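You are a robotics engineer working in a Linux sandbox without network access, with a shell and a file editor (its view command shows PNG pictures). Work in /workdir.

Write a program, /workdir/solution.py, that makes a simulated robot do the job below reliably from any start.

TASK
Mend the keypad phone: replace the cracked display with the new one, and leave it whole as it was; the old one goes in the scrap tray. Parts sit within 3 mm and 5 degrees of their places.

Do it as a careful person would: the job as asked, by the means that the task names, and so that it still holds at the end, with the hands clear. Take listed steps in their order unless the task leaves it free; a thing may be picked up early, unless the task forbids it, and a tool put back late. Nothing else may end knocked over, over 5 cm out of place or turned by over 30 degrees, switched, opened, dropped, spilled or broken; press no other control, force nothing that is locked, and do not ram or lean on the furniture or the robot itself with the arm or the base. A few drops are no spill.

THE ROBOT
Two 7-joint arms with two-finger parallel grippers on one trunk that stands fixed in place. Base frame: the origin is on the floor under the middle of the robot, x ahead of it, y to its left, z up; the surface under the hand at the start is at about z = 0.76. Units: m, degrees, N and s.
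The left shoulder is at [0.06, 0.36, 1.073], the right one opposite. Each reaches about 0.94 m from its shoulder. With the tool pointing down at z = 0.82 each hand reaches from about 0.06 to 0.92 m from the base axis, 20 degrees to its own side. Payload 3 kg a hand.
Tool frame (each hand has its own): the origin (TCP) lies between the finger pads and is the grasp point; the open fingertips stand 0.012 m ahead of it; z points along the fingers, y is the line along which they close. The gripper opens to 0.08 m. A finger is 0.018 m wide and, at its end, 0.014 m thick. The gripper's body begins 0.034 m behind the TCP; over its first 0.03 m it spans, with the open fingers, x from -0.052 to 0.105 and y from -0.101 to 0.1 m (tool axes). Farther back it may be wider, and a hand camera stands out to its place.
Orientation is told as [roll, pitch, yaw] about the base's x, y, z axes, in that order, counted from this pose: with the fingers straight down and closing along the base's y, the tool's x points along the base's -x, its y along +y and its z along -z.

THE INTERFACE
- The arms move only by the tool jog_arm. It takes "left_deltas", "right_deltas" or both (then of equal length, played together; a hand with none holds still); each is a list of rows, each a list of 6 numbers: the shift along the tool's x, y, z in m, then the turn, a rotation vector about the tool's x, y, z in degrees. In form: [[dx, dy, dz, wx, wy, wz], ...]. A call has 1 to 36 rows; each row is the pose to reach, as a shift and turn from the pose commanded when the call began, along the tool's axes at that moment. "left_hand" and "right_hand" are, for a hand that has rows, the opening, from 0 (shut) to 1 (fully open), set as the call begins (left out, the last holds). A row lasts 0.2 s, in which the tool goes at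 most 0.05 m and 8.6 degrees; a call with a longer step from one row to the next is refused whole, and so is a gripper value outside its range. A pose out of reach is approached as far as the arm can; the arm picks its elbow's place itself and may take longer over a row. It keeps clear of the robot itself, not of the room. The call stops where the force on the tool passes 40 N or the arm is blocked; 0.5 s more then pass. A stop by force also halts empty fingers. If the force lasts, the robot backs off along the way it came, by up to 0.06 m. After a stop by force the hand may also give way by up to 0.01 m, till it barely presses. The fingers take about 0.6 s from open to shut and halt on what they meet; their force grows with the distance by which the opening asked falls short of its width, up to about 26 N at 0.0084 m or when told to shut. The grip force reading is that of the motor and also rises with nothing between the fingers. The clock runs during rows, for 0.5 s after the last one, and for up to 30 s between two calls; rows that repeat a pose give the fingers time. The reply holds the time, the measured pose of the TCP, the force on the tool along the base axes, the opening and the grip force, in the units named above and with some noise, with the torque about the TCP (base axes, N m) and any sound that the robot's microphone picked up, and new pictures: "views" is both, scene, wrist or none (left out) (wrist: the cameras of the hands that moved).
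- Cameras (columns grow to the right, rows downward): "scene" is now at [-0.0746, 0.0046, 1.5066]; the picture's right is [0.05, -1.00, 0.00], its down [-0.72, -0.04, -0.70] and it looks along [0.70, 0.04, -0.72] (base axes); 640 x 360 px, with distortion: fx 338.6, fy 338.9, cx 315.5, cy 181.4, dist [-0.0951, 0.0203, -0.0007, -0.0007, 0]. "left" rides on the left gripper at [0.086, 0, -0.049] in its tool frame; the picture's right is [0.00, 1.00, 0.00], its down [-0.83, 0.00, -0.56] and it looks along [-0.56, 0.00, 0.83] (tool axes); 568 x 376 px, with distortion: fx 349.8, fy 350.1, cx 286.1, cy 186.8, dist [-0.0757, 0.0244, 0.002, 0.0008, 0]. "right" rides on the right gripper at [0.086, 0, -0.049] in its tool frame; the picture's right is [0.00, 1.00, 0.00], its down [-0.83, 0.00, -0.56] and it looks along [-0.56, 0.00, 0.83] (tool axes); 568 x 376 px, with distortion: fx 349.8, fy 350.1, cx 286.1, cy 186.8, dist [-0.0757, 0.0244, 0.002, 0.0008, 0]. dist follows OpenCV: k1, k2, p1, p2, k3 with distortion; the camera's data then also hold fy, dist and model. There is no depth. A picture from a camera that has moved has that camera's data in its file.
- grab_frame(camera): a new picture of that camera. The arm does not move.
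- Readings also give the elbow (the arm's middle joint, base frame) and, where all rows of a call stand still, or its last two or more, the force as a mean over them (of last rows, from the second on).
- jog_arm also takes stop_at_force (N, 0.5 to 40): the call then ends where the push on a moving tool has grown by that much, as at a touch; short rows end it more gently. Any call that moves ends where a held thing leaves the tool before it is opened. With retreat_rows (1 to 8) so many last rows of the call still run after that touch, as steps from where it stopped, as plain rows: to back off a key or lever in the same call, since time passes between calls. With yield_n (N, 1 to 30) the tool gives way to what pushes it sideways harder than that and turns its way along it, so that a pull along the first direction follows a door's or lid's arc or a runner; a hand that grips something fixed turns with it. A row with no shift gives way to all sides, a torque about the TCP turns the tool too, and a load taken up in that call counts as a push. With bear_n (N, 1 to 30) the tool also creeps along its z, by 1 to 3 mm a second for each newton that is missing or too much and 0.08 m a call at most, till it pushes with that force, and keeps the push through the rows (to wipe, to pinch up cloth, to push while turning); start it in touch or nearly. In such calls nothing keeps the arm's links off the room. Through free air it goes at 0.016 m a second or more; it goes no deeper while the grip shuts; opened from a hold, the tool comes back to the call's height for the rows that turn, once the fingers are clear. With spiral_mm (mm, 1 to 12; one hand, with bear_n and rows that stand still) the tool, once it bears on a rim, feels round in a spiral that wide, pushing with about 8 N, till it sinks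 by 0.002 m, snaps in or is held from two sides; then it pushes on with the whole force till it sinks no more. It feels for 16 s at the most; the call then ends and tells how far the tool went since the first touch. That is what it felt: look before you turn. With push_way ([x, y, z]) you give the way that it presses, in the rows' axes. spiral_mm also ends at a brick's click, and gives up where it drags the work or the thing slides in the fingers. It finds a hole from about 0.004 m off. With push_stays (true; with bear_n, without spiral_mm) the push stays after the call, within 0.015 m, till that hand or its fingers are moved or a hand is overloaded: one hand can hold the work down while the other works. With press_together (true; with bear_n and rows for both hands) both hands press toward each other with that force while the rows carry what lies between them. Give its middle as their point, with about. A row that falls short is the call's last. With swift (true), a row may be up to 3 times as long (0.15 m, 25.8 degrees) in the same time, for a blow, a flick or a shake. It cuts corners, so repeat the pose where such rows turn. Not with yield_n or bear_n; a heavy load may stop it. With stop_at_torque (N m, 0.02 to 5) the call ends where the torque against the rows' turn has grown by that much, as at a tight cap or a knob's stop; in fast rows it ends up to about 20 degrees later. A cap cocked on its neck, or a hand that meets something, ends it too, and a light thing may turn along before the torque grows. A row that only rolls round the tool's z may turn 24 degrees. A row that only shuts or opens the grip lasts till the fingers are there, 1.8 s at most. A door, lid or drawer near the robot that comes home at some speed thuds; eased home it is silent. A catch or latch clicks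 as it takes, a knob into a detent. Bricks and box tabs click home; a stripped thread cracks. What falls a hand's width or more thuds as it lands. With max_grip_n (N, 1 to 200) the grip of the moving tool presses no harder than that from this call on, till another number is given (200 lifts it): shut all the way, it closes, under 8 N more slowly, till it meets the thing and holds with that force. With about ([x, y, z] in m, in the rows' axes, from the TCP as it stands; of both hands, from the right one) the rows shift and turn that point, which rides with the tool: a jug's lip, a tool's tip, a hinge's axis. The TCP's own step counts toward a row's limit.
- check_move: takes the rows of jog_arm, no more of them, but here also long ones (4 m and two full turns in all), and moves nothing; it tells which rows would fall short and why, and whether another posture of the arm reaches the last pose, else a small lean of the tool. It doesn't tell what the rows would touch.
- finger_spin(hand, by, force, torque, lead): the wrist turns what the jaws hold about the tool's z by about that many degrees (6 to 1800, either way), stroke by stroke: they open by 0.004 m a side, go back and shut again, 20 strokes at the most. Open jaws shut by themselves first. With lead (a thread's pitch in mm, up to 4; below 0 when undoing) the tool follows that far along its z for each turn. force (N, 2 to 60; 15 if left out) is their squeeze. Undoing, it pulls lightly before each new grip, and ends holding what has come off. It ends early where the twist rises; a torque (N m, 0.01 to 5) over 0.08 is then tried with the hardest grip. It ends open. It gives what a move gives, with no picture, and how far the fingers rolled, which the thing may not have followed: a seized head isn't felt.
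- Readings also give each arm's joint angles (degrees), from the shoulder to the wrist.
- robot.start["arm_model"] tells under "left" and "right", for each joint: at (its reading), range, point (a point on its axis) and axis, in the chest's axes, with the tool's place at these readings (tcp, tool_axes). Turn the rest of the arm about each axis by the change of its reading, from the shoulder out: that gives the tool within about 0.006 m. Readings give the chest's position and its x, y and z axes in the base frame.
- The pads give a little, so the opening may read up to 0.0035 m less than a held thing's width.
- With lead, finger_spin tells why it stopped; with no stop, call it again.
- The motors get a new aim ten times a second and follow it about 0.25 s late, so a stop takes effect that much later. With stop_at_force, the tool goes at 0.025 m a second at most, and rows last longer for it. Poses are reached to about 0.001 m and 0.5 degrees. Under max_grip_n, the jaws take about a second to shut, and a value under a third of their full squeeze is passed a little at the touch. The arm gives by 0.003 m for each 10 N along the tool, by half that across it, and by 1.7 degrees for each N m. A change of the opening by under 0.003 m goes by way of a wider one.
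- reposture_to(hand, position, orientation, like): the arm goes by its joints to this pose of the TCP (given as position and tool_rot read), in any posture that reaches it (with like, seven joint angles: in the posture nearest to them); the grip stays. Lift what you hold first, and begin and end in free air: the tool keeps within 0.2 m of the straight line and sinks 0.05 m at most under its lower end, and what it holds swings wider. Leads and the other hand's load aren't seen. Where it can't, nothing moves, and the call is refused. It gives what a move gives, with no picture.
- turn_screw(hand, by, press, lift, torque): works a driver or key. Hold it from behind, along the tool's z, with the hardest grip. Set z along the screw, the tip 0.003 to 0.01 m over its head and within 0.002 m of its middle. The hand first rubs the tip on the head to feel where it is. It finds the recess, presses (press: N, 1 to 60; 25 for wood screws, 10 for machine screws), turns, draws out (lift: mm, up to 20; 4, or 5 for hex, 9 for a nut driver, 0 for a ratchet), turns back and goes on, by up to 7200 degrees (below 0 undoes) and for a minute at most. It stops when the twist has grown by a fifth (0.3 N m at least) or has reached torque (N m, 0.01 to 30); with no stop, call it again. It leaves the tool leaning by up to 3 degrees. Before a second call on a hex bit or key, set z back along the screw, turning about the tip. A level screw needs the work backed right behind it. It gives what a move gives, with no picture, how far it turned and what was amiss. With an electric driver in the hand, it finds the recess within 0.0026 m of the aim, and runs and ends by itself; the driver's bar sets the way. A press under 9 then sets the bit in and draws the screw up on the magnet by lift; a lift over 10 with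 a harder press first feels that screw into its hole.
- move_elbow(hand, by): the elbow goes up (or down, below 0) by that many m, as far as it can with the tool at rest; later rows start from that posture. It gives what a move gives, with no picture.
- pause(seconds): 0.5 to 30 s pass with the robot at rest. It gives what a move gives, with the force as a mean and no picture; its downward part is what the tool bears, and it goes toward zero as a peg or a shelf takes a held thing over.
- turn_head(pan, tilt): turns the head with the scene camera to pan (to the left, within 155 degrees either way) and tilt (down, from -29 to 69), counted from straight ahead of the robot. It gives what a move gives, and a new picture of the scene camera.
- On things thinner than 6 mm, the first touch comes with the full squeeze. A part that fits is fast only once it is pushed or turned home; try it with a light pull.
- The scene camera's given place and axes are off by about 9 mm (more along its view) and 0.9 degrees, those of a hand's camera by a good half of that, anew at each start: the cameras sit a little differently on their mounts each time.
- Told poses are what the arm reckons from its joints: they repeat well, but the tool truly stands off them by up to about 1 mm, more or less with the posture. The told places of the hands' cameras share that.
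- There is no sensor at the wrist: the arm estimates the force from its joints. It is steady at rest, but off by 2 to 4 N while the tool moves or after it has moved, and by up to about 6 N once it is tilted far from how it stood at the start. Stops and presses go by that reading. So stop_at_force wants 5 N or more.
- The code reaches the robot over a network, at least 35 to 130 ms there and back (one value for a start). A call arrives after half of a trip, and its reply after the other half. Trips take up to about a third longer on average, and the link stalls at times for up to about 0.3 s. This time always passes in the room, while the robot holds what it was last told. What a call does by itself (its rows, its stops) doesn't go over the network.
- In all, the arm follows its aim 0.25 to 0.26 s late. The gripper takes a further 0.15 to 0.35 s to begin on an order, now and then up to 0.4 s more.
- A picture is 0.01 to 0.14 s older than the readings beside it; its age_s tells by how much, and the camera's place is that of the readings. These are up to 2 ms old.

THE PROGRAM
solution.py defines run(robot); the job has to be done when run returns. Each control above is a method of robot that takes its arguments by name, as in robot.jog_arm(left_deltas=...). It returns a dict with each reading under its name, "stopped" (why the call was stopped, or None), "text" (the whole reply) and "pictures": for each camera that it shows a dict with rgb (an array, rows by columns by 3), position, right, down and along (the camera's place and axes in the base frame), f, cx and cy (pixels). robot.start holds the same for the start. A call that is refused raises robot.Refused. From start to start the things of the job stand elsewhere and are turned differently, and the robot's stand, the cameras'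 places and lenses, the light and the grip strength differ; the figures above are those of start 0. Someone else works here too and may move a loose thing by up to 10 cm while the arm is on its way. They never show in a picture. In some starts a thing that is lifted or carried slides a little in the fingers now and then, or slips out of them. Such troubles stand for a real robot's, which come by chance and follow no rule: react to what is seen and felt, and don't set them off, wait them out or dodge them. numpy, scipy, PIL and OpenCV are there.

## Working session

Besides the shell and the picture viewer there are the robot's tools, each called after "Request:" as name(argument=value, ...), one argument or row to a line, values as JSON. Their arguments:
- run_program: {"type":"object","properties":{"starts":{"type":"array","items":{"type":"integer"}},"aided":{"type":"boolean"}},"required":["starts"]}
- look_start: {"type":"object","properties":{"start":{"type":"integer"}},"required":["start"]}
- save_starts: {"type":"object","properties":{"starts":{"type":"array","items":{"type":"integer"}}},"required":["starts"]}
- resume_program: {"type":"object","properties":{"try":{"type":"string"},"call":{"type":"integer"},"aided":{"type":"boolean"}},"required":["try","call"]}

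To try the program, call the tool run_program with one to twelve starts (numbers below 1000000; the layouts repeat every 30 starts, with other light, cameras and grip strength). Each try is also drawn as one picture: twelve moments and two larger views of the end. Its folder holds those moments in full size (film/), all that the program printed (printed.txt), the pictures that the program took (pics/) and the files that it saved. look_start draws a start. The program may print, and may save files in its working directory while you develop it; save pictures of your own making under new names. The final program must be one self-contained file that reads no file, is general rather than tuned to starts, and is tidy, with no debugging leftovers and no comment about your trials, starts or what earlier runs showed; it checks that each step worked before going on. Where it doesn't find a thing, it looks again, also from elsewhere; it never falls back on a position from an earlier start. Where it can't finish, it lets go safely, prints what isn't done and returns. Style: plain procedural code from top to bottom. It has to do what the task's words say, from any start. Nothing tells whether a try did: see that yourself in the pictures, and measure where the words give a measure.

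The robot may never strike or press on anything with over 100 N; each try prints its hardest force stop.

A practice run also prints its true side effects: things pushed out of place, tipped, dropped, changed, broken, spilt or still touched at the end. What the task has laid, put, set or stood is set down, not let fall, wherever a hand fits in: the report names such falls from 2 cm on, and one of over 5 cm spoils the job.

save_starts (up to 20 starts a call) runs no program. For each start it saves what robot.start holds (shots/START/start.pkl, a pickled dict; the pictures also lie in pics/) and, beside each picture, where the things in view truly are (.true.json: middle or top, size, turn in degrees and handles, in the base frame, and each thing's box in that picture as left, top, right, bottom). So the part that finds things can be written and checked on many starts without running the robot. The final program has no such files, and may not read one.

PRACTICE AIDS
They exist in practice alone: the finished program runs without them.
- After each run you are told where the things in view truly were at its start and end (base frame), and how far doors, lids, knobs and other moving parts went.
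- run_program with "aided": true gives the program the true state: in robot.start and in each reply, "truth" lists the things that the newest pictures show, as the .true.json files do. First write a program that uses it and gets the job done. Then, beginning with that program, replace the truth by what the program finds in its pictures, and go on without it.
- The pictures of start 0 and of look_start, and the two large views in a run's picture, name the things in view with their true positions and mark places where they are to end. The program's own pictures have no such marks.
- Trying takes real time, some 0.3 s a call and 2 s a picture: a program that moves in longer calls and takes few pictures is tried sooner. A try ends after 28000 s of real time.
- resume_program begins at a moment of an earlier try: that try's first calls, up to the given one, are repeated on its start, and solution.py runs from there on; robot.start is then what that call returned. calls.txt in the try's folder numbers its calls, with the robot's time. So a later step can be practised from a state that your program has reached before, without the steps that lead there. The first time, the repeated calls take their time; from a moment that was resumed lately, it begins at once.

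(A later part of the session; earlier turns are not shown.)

Request:
run_program(
  starts=[4,7,10,11,12],
  aided=true,
)

```text
start 4: the program ran to its end; ended at 429 s after 279 calls; force stops 0; side effects: none; picture: runs/014_start4/film.png
truly, at the start (base frame, m): new display middle [0.724, 0.112, 0.776], turned -88.0 degrees; steel bezel middle [0.812, 0.195, 0.794], turned -90.0 degrees; keypad middle [0.76, 0.195, 0.796], turned -90.0 degrees; phone chassis middle [0.79, 0.195, 0.786], turned -90.0 degrees; front shell middle [0.79, 0.195, 0.794], turned -90.0 degrees; torch bumper middle [0.851, 0.195, 0.795], turned -90.0 degrees; plain bumper middle [0.728, 0.195, 0.794], turned -90.0 degrees; cracked display middle [0.816, 0.195, 0.793], turned -90.0 degrees; scrap top [0.712, -0.074, 0.764], turned -93.0 degrees; scrap tray middle [0.712, -0.074, 0.77], turned -93.0 degrees; charging plug middle [0.773, -0.18, 0.763], turned -90.0 degrees; charging cable middle [0.741, -0.263, 0.763]; display rest middle [0.724, 0.112, 0.766], turned -88.0 degrees; phone with a flat battery middle [0.9, -0.11, 0.764], turned 90.0 degrees; leaflet middle [0.833, 0.509, 0.862], turned -76.0 degrees
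truly, at the end (base frame, m): new display middle [0.816, 0.194, 0.793], turned -90.0 degrees; steel bezel middle [0.812, 0.195, 0.794], turned -90.0 degrees; keypad middle [0.76, 0.195, 0.796], turned -90.0 degrees; front shell middle [0.79, 0.195, 0.794], turned -90.0 degrees; torch bumper middle [0.851, 0.195, 0.795], turned -90.0 degrees; plain bumper middle [0.728, 0.195, 0.794], turned -90.0 degrees; cracked display middle [0.714, -0.074, 0.766], turned -94.0 degrees; scrap top [0.713, -0.074, 0.764], turned -93.0 degrees; charging cable middle [0.741, -0.263, 0.763]; leaflet middle [0.833, 0.509, 0.862], turned -76.0 degrees
cpu 24 t 429.2 OK ['bezel: it slipped out of the fingers']

start 7: the program ran to its end; ended at 1661 s after 1138 calls; force stops 8, the hardest at 40 N; side effects: none; picture: runs/014_start7/film.png
truly, at the start (base frame, m): new display middle [0.66, 0.092, 0.776], turned -81.0 degrees; steel bezel middle [0.762, 0.195, 0.794], turned -90.0 degrees; keypad middle [0.71, 0.195, 0.796], turned -90.0 degrees; phone chassis middle [0.74, 0.195, 0.786], turned -90.0 degrees; front shell middle [0.74, 0.195, 0.794], turned -90.0 degrees; torch bumper middle [0.801, 0.195, 0.795], turned -90.0 degrees; plain bumper middle [0.678, 0.195, 0.794], turned -90.0 degrees; cracked display middle [0.766, 0.195, 0.793], turned -90.0 degrees; scrap top [0.675, -0.071, 0.764], turned -68.0 degrees; scrap tray middle [0.675, -0.071, 0.77], turned -68.0 degrees; leaflet middle [0.782, 0.573, 0.862], turned -80.0 degrees; display rest middle [0.66, 0.092, 0.766], turned -81.0 degrees; charging plug middle [0.723, -0.18, 0.763], turned -90.0 degrees; charging cable middle [0.691, -0.263, 0.763]
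truly, at the end (base frame, m): new display middle [0.766, 0.195, 0.793], turned -90.0 degrees; steel bezel middle [0.762, 0.195, 0.794], turned -90.0 degrees; keypad middle [0.71, 0.195, 0.796], turned -90.0 degrees; phone chassis middle [0.74, 0.195, 0.786], turned -90.0 degrees; front shell middle [0.74, 0.195, 0.794], turned -90.0 degrees; torch bumper middle [0.801, 0.195, 0.795], turned -91.0 degrees; plain bumper middle [0.543, 0.535, 0.766], turned -82.0 degrees; cracked display middle [0.676, -0.07, 0.766], turned -68.0 degrees; scrap top [0.675, -0.071, 0.764], turned -68.0 degrees; charging cable middle [0.691, -0.263, 0.763]; leaflet middle [0.782, 0.573, 0.862], turned -80.0 degrees; bench charger middle [0.79, -0.41, 0.777], turned -90.0 degrees; charging plug middle [0.723, -0.18, 0.763], turned -90.0 degrees
truly, parts that move: warming plate key slides from 0 (shut) to 2 (open) mm: -0 at the start, -0 to -0 on the way, -0 at the end
cpu 217 t 1661.2 FAIL ['plain bumper: it slipped out of the fingers', 'torch bumper: it was moved while the hand came down', 'torch bumper: it was moved while the hand came down', 'torch bumper: it was moved while the hand came down', 'torch bumper: it was moved while the hand came down', 'torch bumper: it was moved while the hand came down', 'torch bumper: it was moved while the hand came down', 'bezel: it slipped out of the fingers']

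start 10: the program ran to its end; ended at 454 s after 318 calls; force stops 0; side effects: none; picture: runs/014_start10/film.png
truly, at the start (base frame, m): new display middle [0.644, -0.03, 0.776], turned -89.0 degrees; steel bezel middle [0.762, 0.145, 0.794], turned -90.0 degrees; keypad middle [0.71, 0.145, 0.796], turned -90.0 degrees; phone chassis middle [0.74, 0.145, 0.786], turned -90.0 degrees; front shell middle [0.74, 0.145, 0.794], turned -90.0 degrees; torch bumper middle [0.801, 0.145, 0.795], turned -90.0 degrees; plain bumper middle [0.678, 0.145, 0.794], turned -90.0 degrees; cracked display middle [0.766, 0.145, 0.793], turned -90.0 degrees; scrap top [0.575, 0.155, 0.764], turned -157.0 degrees; display rest middle [0.644, -0.03, 0.766], turned -89.0 degrees; scrap tray middle [0.575, 0.155, 0.77], turned -157.0 degrees; charging plug middle [0.723, -0.23, 0.763], turned -90.0 degrees; charging cable middle [0.691, -0.313, 0.763]; phone with a flat battery middle [0.85, -0.16, 0.764], turned 90.0 degrees; spare battery middle [0.865, -0.09, 0.763], turned -90.0 degrees; spare battery middle [0.865, -0.025, 0.763], turned -90.0 degrees
truly, at the end (base frame, m): new display middle [0.766, 0.145, 0.793], turned -90.0 degrees; steel bezel middle [0.762, 0.145, 0.794], turned -90.0 degrees; keypad middle [0.71, 0.145, 0.796], turned -89.0 degrees; front shell middle [0.74, 0.145, 0.794], turned -90.0 degrees; torch bumper middle [0.801, 0.145, 0.795], turned -90.0 degrees; plain bumper middle [0.678, 0.145, 0.794], turned -90.0 degrees; cracked display middle [0.576, 0.155, 0.766], turned -67.0 degrees; scrap top [0.575, 0.155, 0.764], turned -157.0 degrees; charging cable middle [0.691, -0.313, 0.763]; scrap tray middle [0.575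, 0.155, 0.77], turned -157.0 degrees; leaflet middle [0.793, 0.421, 0.862], turned -95.0 degrees; charging plug middle [0.723, -0.23, 0.763], turned -90.0 degrees; bench charger middle [0.79, -0.46, 0.777], turned -90.0 degrees
cpu 26 t 454.4 OK ['bezel: it was not where it had been']

start 11: the program ran to its end; ended at 971 s after 590 calls; force stops 0; side effects: none; picture: runs/014_start11/film.png
truly, at the start (base frame, m): new display middle [0.765, -0.039, 0.776], turned -87.0 degrees; steel bezel middle [0.762, 0.095, 0.794], turned -90.0 degrees; keypad middle [0.71, 0.095, 0.796], turned -90.0 degrees; phone chassis middle [0.74, 0.095, 0.786], turned -90.0 degrees; front shell middle [0.74, 0.095, 0.794], turned -90.0 degrees; torch bumper middle [0.801, 0.095, 0.795], turned -90.0 degrees; plain bumper middle [0.678, 0.095, 0.794], turned -90.0 degrees; cracked display middle [0.766, 0.095, 0.793], turned -90.0 degrees; scrap top [0.617, -0.104, 0.764], turned -116.0 degrees; scrap tray middle [0.617, -0.104, 0.77], turned -116.0 degrees; charging plug middle [0.723, -0.28, 0.763], turned -90.0 degrees; charging cable middle [0.691, -0.363, 0.763]; phone with a flat battery middle [0.85, -0.21, 0.764], turned 90.0 degrees; display rest middle [0.765, -0.039, 0.766], turned -87.0 degrees; spare battery middle [0.865, -0.14, 0.763], turned -90.0 degrees; spare battery middle [0.865, -0.075, 0.763], turned -90.0 degrees
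truly, at the end (base frame, m): new display middle [0.805, 0.019, 0.763], turned -86.0 degrees; steel bezel middle [0.577, 0.175, 0.762], turned -90.0 degrees; keypad middle [0.581, 0.255, 0.765], turned -89.0 degrees; phone chassis middle [0.74, 0.095, 0.786], turned -90.0 degrees; front shell middle [0.587, 0.34, 0.765], turned -90.0 degrees; torch bumper middle [0.595, 0.435, 0.77], turned -90.0 degrees; plain bumper middle [0.546, 0.435, 0.768], turned -90.0 degrees; cracked display middle [0.618, -0.104, 0.766], turned -116.0 degrees; scrap top [0.617, -0.104, 0.764], turned -116.0 degrees; charging cable middle [0.691, -0.363, 0.763]; leaflet middle [0.78, 0.503, 0.862], turned -93.0 degrees; charging plug middle [0.723, -0.28, 0.763], turned -90.0 degrees; scrap tray middle [0.617, -0.104, 0.77], turned -116.0 degrees; bench charger middle [0.79, -0.51, 0.777], turned -90.0 degrees
cpu 95 t 970.6 FAIL ['new display: it slipped out of the fingers', 'new display: the fingers had no room beside it', 'new display: the fingers had no room beside it', 'new display: the fingers had no room beside it', 'new display: the fingers had no room beside it', 'new display: the fingers had no room beside it', 'new display: the fingers had no room beside it', 'new display: the fingers had no room beside it']

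start 12: the program ran to its end; ended at 410 s after 267 calls; force stops 0; side effects: none; picture: runs/014_start12/film.png
truly, at the start (base frame, m): new display middle [0.692, 0.092, 0.776], turned -56.0 degrees; steel bezel middle [0.762, 0.195, 0.794], turned -90.0 degrees; keypad middle [0.71, 0.195, 0.796], turned -90.0 degrees; phone chassis middle [0.74, 0.195, 0.786], turned -90.0 degrees; front shell middle [0.74, 0.195, 0.794], turned -90.0 degrees; torch bumper middle [0.801, 0.195, 0.795], turned -90.0 degrees; plain bumper middle [0.678, 0.195, 0.794], turned -90.0 degrees; cracked display middle [0.766, 0.195, 0.793], turned -90.0 degrees; scrap top [0.62, -0.049, 0.764], turned -92.0 degrees; charging plug middle [0.723, -0.18, 0.763], turned -90.0 degrees; scrap tray middle [0.62, -0.049, 0.77], turned -92.0 degrees; charging cable middle [0.691, -0.263, 0.763]; phone with a flat battery middle [0.85, -0.11, 0.764], turned 90.0 degrees; spare battery middle [0.865, -0.04, 0.763], turned -90.0 degrees; display rest middle [0.692, 0.092, 0.766], turned -56.0 degrees; spare battery middle [0.865, 0.025, 0.763], turned -90.0 degrees
truly, at the end (base frame, m): new display middle [0.766, 0.195, 0.793], turned -90.0 degrees; steel bezel middle [0.762, 0.195, 0.794], turned -90.0 degrees; keypad middle [0.709, 0.195, 0.796], turned -90.0 degrees; front shell middle [0.74, 0.195, 0.794], turned -90.0 degrees; torch bumper middle [0.801, 0.195, 0.795], turned -90.0 degrees; plain bumper middle [0.678, 0.195, 0.794], turned -90.0 degrees; cracked display middle [0.622, -0.05, 0.766], turned -92.0 degrees; scrap top [0.621, -0.049, 0.764], turned -92.0 degrees; charging cable middle [0.691, -0.263, 0.763]; leaflet middle [0.779, 0.54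, 0.862], turned -82.0 degrees; bench charger middle [0.79, -0.41, 0.777], turned -90.0 degrees; charging plug middle [0.723, -0.18, 0.763], turned -90.0 degrees
cpu 20 t 410.2 OK []
```

```bash
cd /workdir && sed -n '/===== plain bumper bench/,$p' runs/014_start7/trace.txt | cut -c1-190 | head -26; echo ...; sed -n '/===== plain bumper seat/,$p' runs/014_start7/trace.txt | cut -c1-190 | head -12; echo; sed -n '/===== new display seat/,$p' runs/014_start11/trace.txt | cut -c1-190 | head -22
```

```text
[27 t44.5 p13] ===== plain bumper bench
[29 t47.5 p14]   near plain bumper [678.2, 196.0, 785.6, -0.0, 0.0, 0.5] [0.97, 0.97] TRUE [678.0, 195.0, 785.0] yaw 0.0 tilt 0
[32 t50.8 p15]   near plain bumper [678.3, 196.2, 785.5, -0.0, -0.0, 0.6] [0.96, 0.96] TRUE [678.0, 195.0, 785.0] yaw 0.0 tilt 0
[35 t54.5 p15]    * bring/bring/pick  ['heard: pop']
[37 t56.5 p16]   held plain bumper [-0.0, -0.0, -18.2, -0.1, -0.4, -0.2] [0.96] at [678.2, 195.9, 808.0, -0.1, -0.1, 0.4] TRUE [678.0, 195.0, 808.0] yaw 0.0 tilt 0
[37 t56.5 p16]   spot [-0.195, 0.34] 738
[39 t62.0 p17]    * lay_on_bench/carry/see_held stopped in row 2 (left hand): the held thing left the tool; the commanded pose is now the  []
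[42 t66.7 p18]   anywhere plain bumper [529.7, 517.2, 756.8, -0.5, -17.0, 1.0] [0.96, 0.46, 0.4, 0.39] TRUE [530.0, 517.0, 760.0] yaw 1.0 tilt 90
[44 t70.7 p19]   near plain bumper [530.2, 517.4, 756.7, 0.5, -23.4, 1.3] [0.89, 0.89] TRUE [530.0, 517.0, 760.0] yaw 1.0 tilt 90
[44 t70.7 p19] plain bumper: it slipped out of the fingers
[44 t70.7 p19] ===== plain bumper bench
[46 t73.4 p20]   near plain bumper [530.5, 517.7, 756.2, 0.5, -26.2, 1.4] [0.78, 0.76] TRUE [530.0, 517.0, 760.0] yaw 1.0 tilt 90
[48 t76.3 p20]    * bring/pick/grasp stopped in row 2 (left hand): the force on the tool passed its limit at 40 N (the readings []
[49 t77.3 p21]   near plain bumper [531.0, 516.4, 759.6, -7.9, -30.2, -4.4] [0.74, 0.47] TRUE [530.0, 517.0, 760.0] yaw 1.0 tilt 90
[54 t83.2 p22]   held plain bumper [-4.6, 0.3, -10.6, -6.9, -15.8, -2.4] [0.73, 0.69, 0.68, 0.63] at [527.1, 516.9, 776.6, -6.9, -15.8, -6.6] TRUE [529.0, 515.0, 775.0] yaw 1.0 tilt 90
[54 t83.2 p22]   spot [-0.195, 0.34] 738
[56 t85.5 p23]   held plain bumper [-4.5, 0.3, -10.7, -6.7, -15.8, -2.2] [0.71] at [544.5, 534.0, 780.4, -3.9, -7.7, 0.7] TRUE [547.0, 533.0, 776.0] yaw 8.0 tilt 82
[57 t88.1 p23]   lower plain bumper 2.5
[60 t91.6 p24]   near plain bumper None [0.5, 0.23] TRUE [547.0, 534.0, 760.0] yaw 8.0 tilt 90
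[62 t94.8 p25]   anywhere plain bumper [547.5, 534.6, 757.5, -0.8, -22.8, 8.0] [0.93, 0.42, 0.4, 0.37] TRUE [547.0, 534.0, 760.0] yaw 8.0 tilt 90
[64 t99.0 p26]   near plain bumper [547.7, 535.0, 756.8, -0.5, -22.3, 8.1] [0.88, 0.87, 0.87] TRUE [547.0, 534.0, 760.0] yaw 8.0 tilt 90
[64 t99.0 p26] ===== plain bumper bench
[66 t101.6 p27]   near plain bumper [548.1, 535.0, 756.2, -0.5, -25.8, 8.1] [0.76, 0.76] TRUE [547.0, 534.0, 760.0] yaw 8.0 tilt 90
[69 t105.2 p28]   near plain bumper [548.6, 534.1, 759.6, -7.7, -29.7, 2.6] [0.75, 0.47] TRUE [547.0, 534.0, 760.0] yaw 8.0 tilt 90
[74 t111.2 p29]   held plain bumper [-5.9, 0.7, -9.4, -6.6, -14.2, -8.1] [0.83, 0.78, 0.7, 0.58] at [541.5, 534.5, 777.1, -6.6, -14.5, 0.1] TRUE [546.0, 533.0, 774.0] yaw 8.0 tilt 90
[74 t111.2 p29]   spot [-0.195, 0.34] 738
...
[348 t501.6 p116] ===== plain bumper seat
[350 t506.5 p117]   near plain bumper None [0.05, 0.0, 0.0, 0.0] TRUE [517.0, 479.0, 760.0] yaw 6.0 tilt 90
[352 t509.6 p118]   anywhere plain bumper [510.4, 484.2, 768.6, 19.3, -14.4, 10.2] [0.92, 0.88, 0.77, 0.77] TRUE [517.0, 479.0, 760.0] yaw 6.0 tilt 90
[354 t515.9 p119]   near plain bumper [516.9, 480.2, 756.7, 1.4, -22.2, 6.3] [0.89, 0.68] TRUE [517.0, 479.0, 760.0] yaw 6.0 tilt 90
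[354 t515.9 p119] plain bumper: it was not where it had been
[354 t515.9 p119] ===== plain bumper bench
[356 t518.8 p120]   near plain bumper [517.8, 480.2, 756.0, -0.1, -26.0, 6.0] [0.77, 0.77] TRUE [517.0, 479.0, 760.0] yaw 6.0 tilt 90
[359 t522.4 p121]   near plain bumper [518.4, 479.1, 759.6, -7.9, -29.8, 0.1] [0.75, 0.51, 0.46] TRUE [517.0, 479.0, 760.0] yaw 6.0 tilt 90
[360 t523.5 p121]    * bring/pick/grasp stopped in row 1 (left hand): the force on the tool passed its limit at 40 N (the readings []
[364 t528.1 p122]   held plain bumper [-3.0, -0.3, -10.9, -7.4, -21.0, -2.3] [0.72, 0.66, 0.62, 0.54] at [516.4, 478.4, 776.1, -7.4, -21.1, -1.3] TRUE [517.0, 478.0, 775.0] yaw 5.0 tilt 89
[364 t528.1 p122]   spot [-0.195, 0.34] 738
[366 t530.5 p123]   held plain bumper [-0.8, -1.3, -12.7, -7.2, -16.9, -2.8] [0.77, 0.72, 0.72, 0.59] at [544.8, 533.9, 777.7, -4.7, -8.6, 1.9] TRUE [544.0, 534.0, 776.0] yaw 9.0 tilt 81

[121 t201.9 p43] ===== new display seat
[123 t205.4 p44]   near new display [764.8, -37.9, 772.9, 0.0, 0.0, 3.4] [0.95, 0.95] TRUE [765.0, -39.0, 773.0] yaw 3.0 tilt 0
[126 t209.2 p45]   near new display [764.5, -38.1, 772.9, 0.0, -0.0, 3.4] [0.91, 0.91, 0.91] TRUE [765.0, -39.0, 773.0] yaw 3.0 tilt 0
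[130 t214.6 p46]   held new display [-0.7, -0.0, -13.6, 0.3, 5.0, 0.1] [0.83] at [764.4, -38.5, 795.5, 0.2, -0.0, 3.3] TRUE [765.0, -39.0, 795.0] yaw 3.0 tilt 0
[131 t216.5 p46]    * bring/fit/carry stopped in row 6 (left hand): the held thing left the tool; the commanded pose is now the  []
[134 t220.9 p47]   anywhere new display [766.5, 5.7, 764.8, -8.6, 1.3, -1.9] [0.94, 0.4, 0.1, 0.08] TRUE [767.0, 6.0, 760.0] yaw -2.0 tilt 9
[136 t225.6 p48]   near new display [768.7, 5.9, 761.9, -10.6, -0.6, -1.4] [0.95, 0.94] TRUE [767.0, 6.0, 760.0] yaw -2.0 tilt 9
[136 t225.6 p48] new display: it slipped out of the fingers
[136 t225.6 p48] ===== new display bench
[138 t228.7 p49]   near new display [767.7, 5.8, 763.1, -9.2, -0.2, -1.4] [0.95, 0.95] TRUE [767.0, 6.0, 760.0] yaw -2.0 tilt 9
[141 t233.0 p50]   near new display [767.5, 5.9, 762.7, -8.6, 0.7, -1.1] [0.91, 0.91] TRUE [767.0, 6.0, 760.0] yaw -2.0 tilt 9
[147 t244.4 p50]    * bring/pick/drag  ['left hand out of reach, approached as far as the arm can: row 9 (row 9: the arm is stretched; short by 0.002 m and 0.0 degrees)']
[150 t248.8 p51]   anywhere new display [775.4, 12.2, 766.5, -7.0, 3.5, 5.3] [0.92, 0.5, 0.45, 0.41] TRUE [777.0, 12.0, 760.0] yaw 6.0 tilt 8
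[152 t253.0 p52]   near new display [778.6, 12.6, 761.1, -8.9, 0.8, 5.4] [0.93, 0.81] TRUE [777.0, 12.0, 760.0] yaw 6.0 tilt 8
[152 t253.0 p52] new display: the fingers had no room beside it
[152 t253.0 p52] ===== new display bench
[154 t256.2 p53]   near new display [777.4, 12.7, 762.5, -8.0, 1.0, 5.5] [0.94, 0.94] TRUE [777.0, 12.0, 760.0] yaw 6.0 tilt 8
[157 t260.3 p54]   near new display [777.4, 12.7, 761.7, -7.2, 2.0, 6.0] [0.89, 0.89] TRUE [777.0, 12.0, 760.0] yaw 6.0 tilt 8
[163 t270.6 p54]    * bring/pick/drag  ['left hand out of reach, approached as far as the arm can: row 3 (row 3: the arm is stretched; short by 0.002 m and 0.0 degrees)']
[166 t274.8 p55]   anywhere new display [777.5, 12.3, 766.0, -6.4, 3.7, 5.8] [0.92, 0.4, 0.3, 0.26] TRUE [779.0, 12.0, 760.0] yaw 6.0 tilt 8
[168 t279.0 p56]   near new display [780.3, 12.9, 761.2, -8.7, 0.7, 5.5] [0.93, 0.87] TRUE [779.0, 12.0, 760.0] yaw 6.0 tilt 8
[168 t279.0 p56] new display: the fingers had no room beside it
```

```bash
cd /workdir && grep -E "^3[7-9] |^40 " runs/014_start7/moves.txt | cut -c1-220; grep -n "torch bumper" runs/014_start7/trace.txt | grep -E "None" | head -3 | cut -c1-170; grep -E "slipped|left the tool" runs/014_start7/trace.txt | cut -c1-120 | head; sed -n '/===== new display seat/,$p' runs/014_start11/trace.txt | cut -c1-190 | tail -12; cd dev; python3 show.py 014_start7 17 18 19 20 21 22 sc=1 cols=3; cp ../m1.png ../m2.png; python3 show.py 014_start11 48 49 50 56 170 171 sc=1 cols=3
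```

```text
37 t56.5 bring/bring/pick/see_held left [0.6783, 0.196, 0.8262] [0.0, 0.3, 0.6] F[0.7, -0.9, 1.0] gap 0.0584  
38 t61.0 bring/bring/lay_on_bench/carry left [0.5441, 0.5346, 0.7927] [-0.2, 0.4, 0.5] F[1.5, -2.1, 0.9] gap 0.0486  
39 t62.0 bring/bring/lay_on_bench/carry/see_held left [0.5437, 0.5349, 0.7925] [-0.2, 0.4, 0.6] F[1.1, -2.1, 0.5] gap 0.007 stopped in row 2 (left hand): the held thing left the tool;  
40 t63.2 bring/bring/lay_on_bench/carry/see_held/check_held left [0.5437, 0.5349, 0.8322] [-0.2, 0.3, 0.6] F[0.9, -1.1, 1.7] gap 0.0  
41:[86 t129.1 p33]   near torch bumper None [0.32, 0.32, 0.16] TRUE [801.0, 195.0, 785.0] yaw 0.0 tilt 0
47:[95 t142.2 p37]   near torch bumper None [0.33, 0.33, 0.22] TRUE [801.0, 195.0, 785.0] yaw 0.0 tilt 0
53:[104 t155.2 p41]   near torch bumper None [0.29, 0.28, 0.2, 0.17] TRUE [801.0, 195.0, 785.0] yaw 0.0 tilt 0
[39 t62.0 p17]    * lay_on_bench/carry/see_held stopped in row 2 (left hand): the held thing left the tool; the commande
[44 t70.7 p19] plain bumper: it slipped out of the fingers
[252 t367.3 p89]    * bring/fit/carry stopped in row 5 (left hand): the held thing left the tool; the commanded pose is 
[257 t375.9 p91] bezel: it slipped out of the fingers
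[572 t939.1 p158] done: new display to its bench
[572 t939.1 p158] ===== new display seat
[574 t942.2 p159]   near new display [803.6, 19.7, 758.9, -0.0, 0.0, 4.1] [0.94, 0.94] TRUE [803.0, 19.0, 760.0] yaw 4.0 tilt 0
[577 t946.3 p160]   near new display [802.9, 19.6, 759.8, 0.0, 0.0, 4.2] [0.91, 0.91, 0.7] TRUE [803.0, 19.0, 760.0] yaw 4.0 tilt 0
[583 t956.8 p160]    * bring/pick/drag  ['left hand out of reach, approached as far as the arm can: row 3 (row 3: the arm is stretched; short by 0.001 m and 0.0 degrees)']
[586 t960.9 p161]   anywhere new display [807.2, 20.1, 756.6, 1.8, 0.5, 4.1] [0.95, 0.74, 0.36, 0.36] TRUE [805.0, 19.0, 760.0] yaw 4.0 tilt 0
[588 t965.2 p162]   near new display [807.2, 19.7, 757.5, 0.0, 0.0, 3.9] [0.93, 0.93] TRUE [805.0, 19.0, 760.0] yaw 4.0 tilt 0
[588 t965.2 p162] new display: the fingers had no room beside it
[588 t965.2 p162] done: new display to its bench
[588 t965.2 p162] ===== new display seat
[588 t965.2 p162] stopped: the new display is out of reach
[588 t965.2 p162] not done: new display (seat), bezel (seat), keypad (seat), front shell (seat), torch bumper (seat), plain bumper (seat), phone (check)Traceback (most recent call last):
  File "/workdir/dev/show.py", line 24, in <module>
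    e=L[int(a)]; v,tool,h=getview(e)
      ~^^^^^^^^
IndexError: list index out of range
```

View /workdir/m2.png

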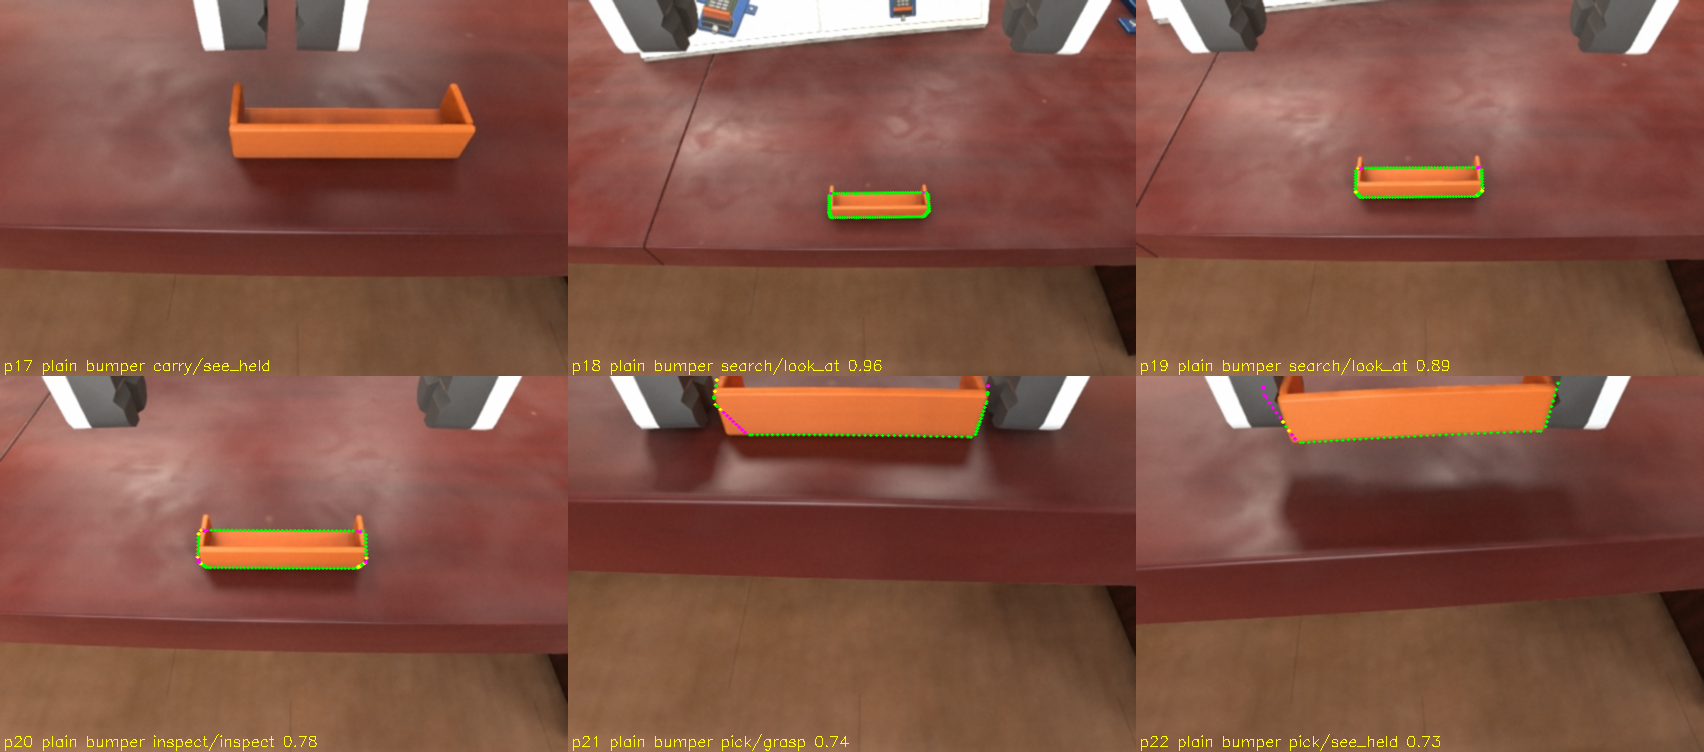

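View /workdir/m1.png

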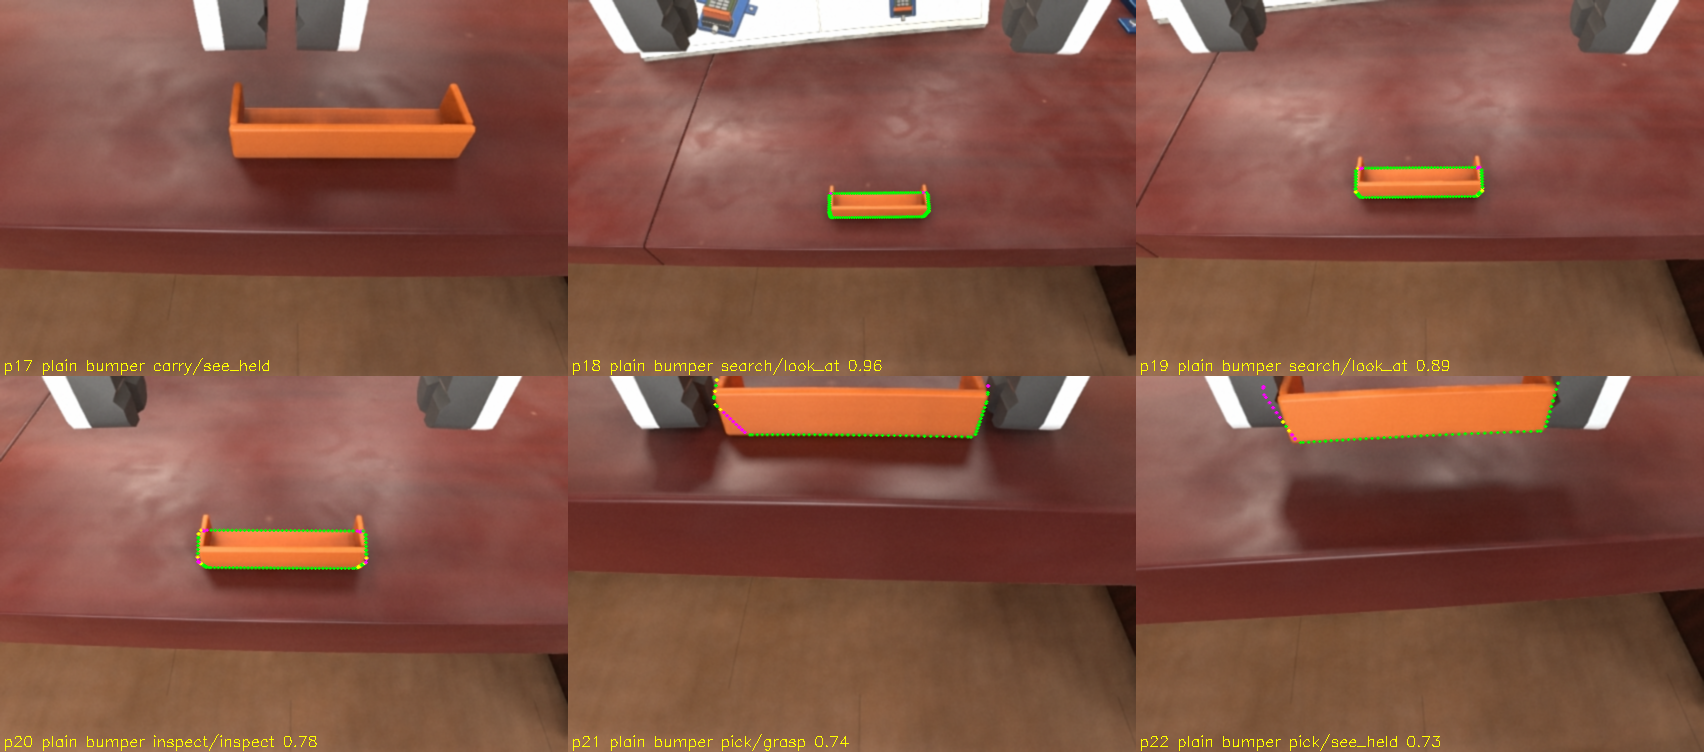

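```bash
cd /workdir/dev; python3 show.py 014_start11 49 50 56 159 160 sc=1 cols=3; cp ../m1.png ../m2.png; python3 show.py 014_start7 33 sc=1; python3 - <<'EOF'
import cv2
a=cv2.imread('/workdir/m2.png'); b=cv2.imread('/workdir/m1.png'); a[376:,1136:]=b[:376,:568]; cv2.imwrite('/workdir/m1.png',a)
EOF
grep -E "^(139|14[0-8]|57[5-9]|58[0-4]) " ../runs/014_start11/moves.txt | cut -c1-150; ls -la --time-style=full-iso ../runs/014_*/trace.txt | awk '{print $7,$9}'; ls -la --time-style=full-iso ../solution.py
```

```text
139 t230.1 bring/bring/pick/grasp left [0.7684, 0.0057, 0.7994] [0.2, 0.0, -1.5] F[-1.3, 0.5, 0.4] gap 0.0518  
140 t232.0 bring/bring/pick/grasp left [0.7678, 0.005, 0.7774] [0.2, 0.0, -1.5] F[-0.8, -0.3, 1.1] gap 0.0518 TOUCH 
141 t233.0 bring/bring/pick/grasp left [0.7677, 0.0057, 0.7774] [0.2, 0.0, -1.5] F[-1.1, 0.0, -0.7] gap 0.0518  
142 t234.4 bring/bring/pick/grasp left [0.7677, 0.0055, 0.7773] [0.1, 0.0, -1.2] F[-0.3, 0.2, 0.9] gap 0.0518 TOUCH 
143 t235.8 bring/bring/pick left [0.7673, 0.006, 0.8293] [0.1, 0.0, -1.2] F[0.0, -1.0, -0.9] gap 0.0518  
144 t237.9 bring/bring/pick/drag/travel left [0.7731, 0.0093, 0.83] [0.1, 0.0, -0.7] F[0.2, 0.1, -0.1] gap 0.0  
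145 t239.9 bring/bring/pick/drag left [0.7722, 0.0089, 0.7952] [0.1, 0.0, -0.7] F[0.1, -0.2, 0.3] gap 0.0  
146 t241.9 bring/bring/pick/drag left [0.7728, 0.0081, 0.782] [0.1, 0.0, -0.7] F[-0.6, 0.5, 1.5] gap 0.0 TOUCH 
147 t244.4 bring/bring/pick/drag left [0.786, 0.0178, 0.7807] [0.0, -0.2, -0.7] F[-0.3, -1.8, 3.5] gap 0.0  ['left hand out of reach, approached as fa
148 t245.4 bring/bring/pick/drag left [0.7867, 0.0172, 0.8279] [0.1, 0.0, -0.7] F[0.5, -1.6, 0.6] gap 0.0  
575 t943.5 bring/bring/pick/grasp left [0.8022, 0.02, 0.7952] [0.1, -8.0, 4.1] F[1.0, -0.8, 0.9] gap 0.0518  
576 t945.3 bring/bring/pick/grasp left [0.8015, 0.0196, 0.7811] [0.2, -7.9, 4.1] F[0.1, -0.9, -0.3] gap 0.0518 TOUCH 
577 t946.3 bring/bring/pick/grasp left [0.8018, 0.0197, 0.7812] [0.2, -7.9, 4.1] F[-0.4, -0.6, -0.3] gap 0.0518  
578 t947.8 bring/bring/pick/grasp left [0.8016, 0.0194, 0.7811] [0.2, -7.9, 4.1] F[-1.5, -1.3, -0.3] gap 0.0518 TOUCH 
579 t949.3 bring/bring/pick left [0.8017, 0.02, 0.8297] [0.2, -7.9, 4.0] F[-0.5, -0.9, 0.6] gap 0.0518  
580 t951.2 bring/bring/pick/drag/travel left [0.8073, 0.0194, 0.8294] [0.1, -7.9, 4.5] F[-0.3, -0.4, 1.3] gap 0.0  
581 t953.4 bring/bring/pick/drag left [0.8077, 0.0192, 0.7926] [0.1, -8.0, 4.5] F[-0.7, -0.9, 2.7] gap 0.0  
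582 t955.5 bring/bring/pick/drag left [0.8077, 0.0195, 0.778] [0.1, -7.9, 4.5] F[0.1, -0.2, 1.0] gap 0.0 TOUCH 
583 t956.8 bring/bring/pick/drag left [0.8115, 0.0193, 0.7782] [-0.1, -8.1, 4.4] F[-2.2, -1.3, 3.0] gap 0.0  ['left hand out of reach, approached as f
584 t957.8 bring/bring/pick/drag left [0.813, 0.0194, 0.8275] [0.0, -8.0, 4.5] F[-0.1, 0.2, 0.6] gap 0.0  
22:34:39.321405909 ../runs/014_start10/trace.txt
22:41:45.868266035 ../runs/014_start11/trace.txt
22:33:22.726176614 ../runs/014_start12/trace.txt
22:33:41.041446313 ../runs/014_start4/trace.txt
22:57:04.889184647 ../runs/014_start7/trace.txt
-rw-r--r-- 1 agent agent 55521 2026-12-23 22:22:58.193780387 +0000 ../solution.py
```

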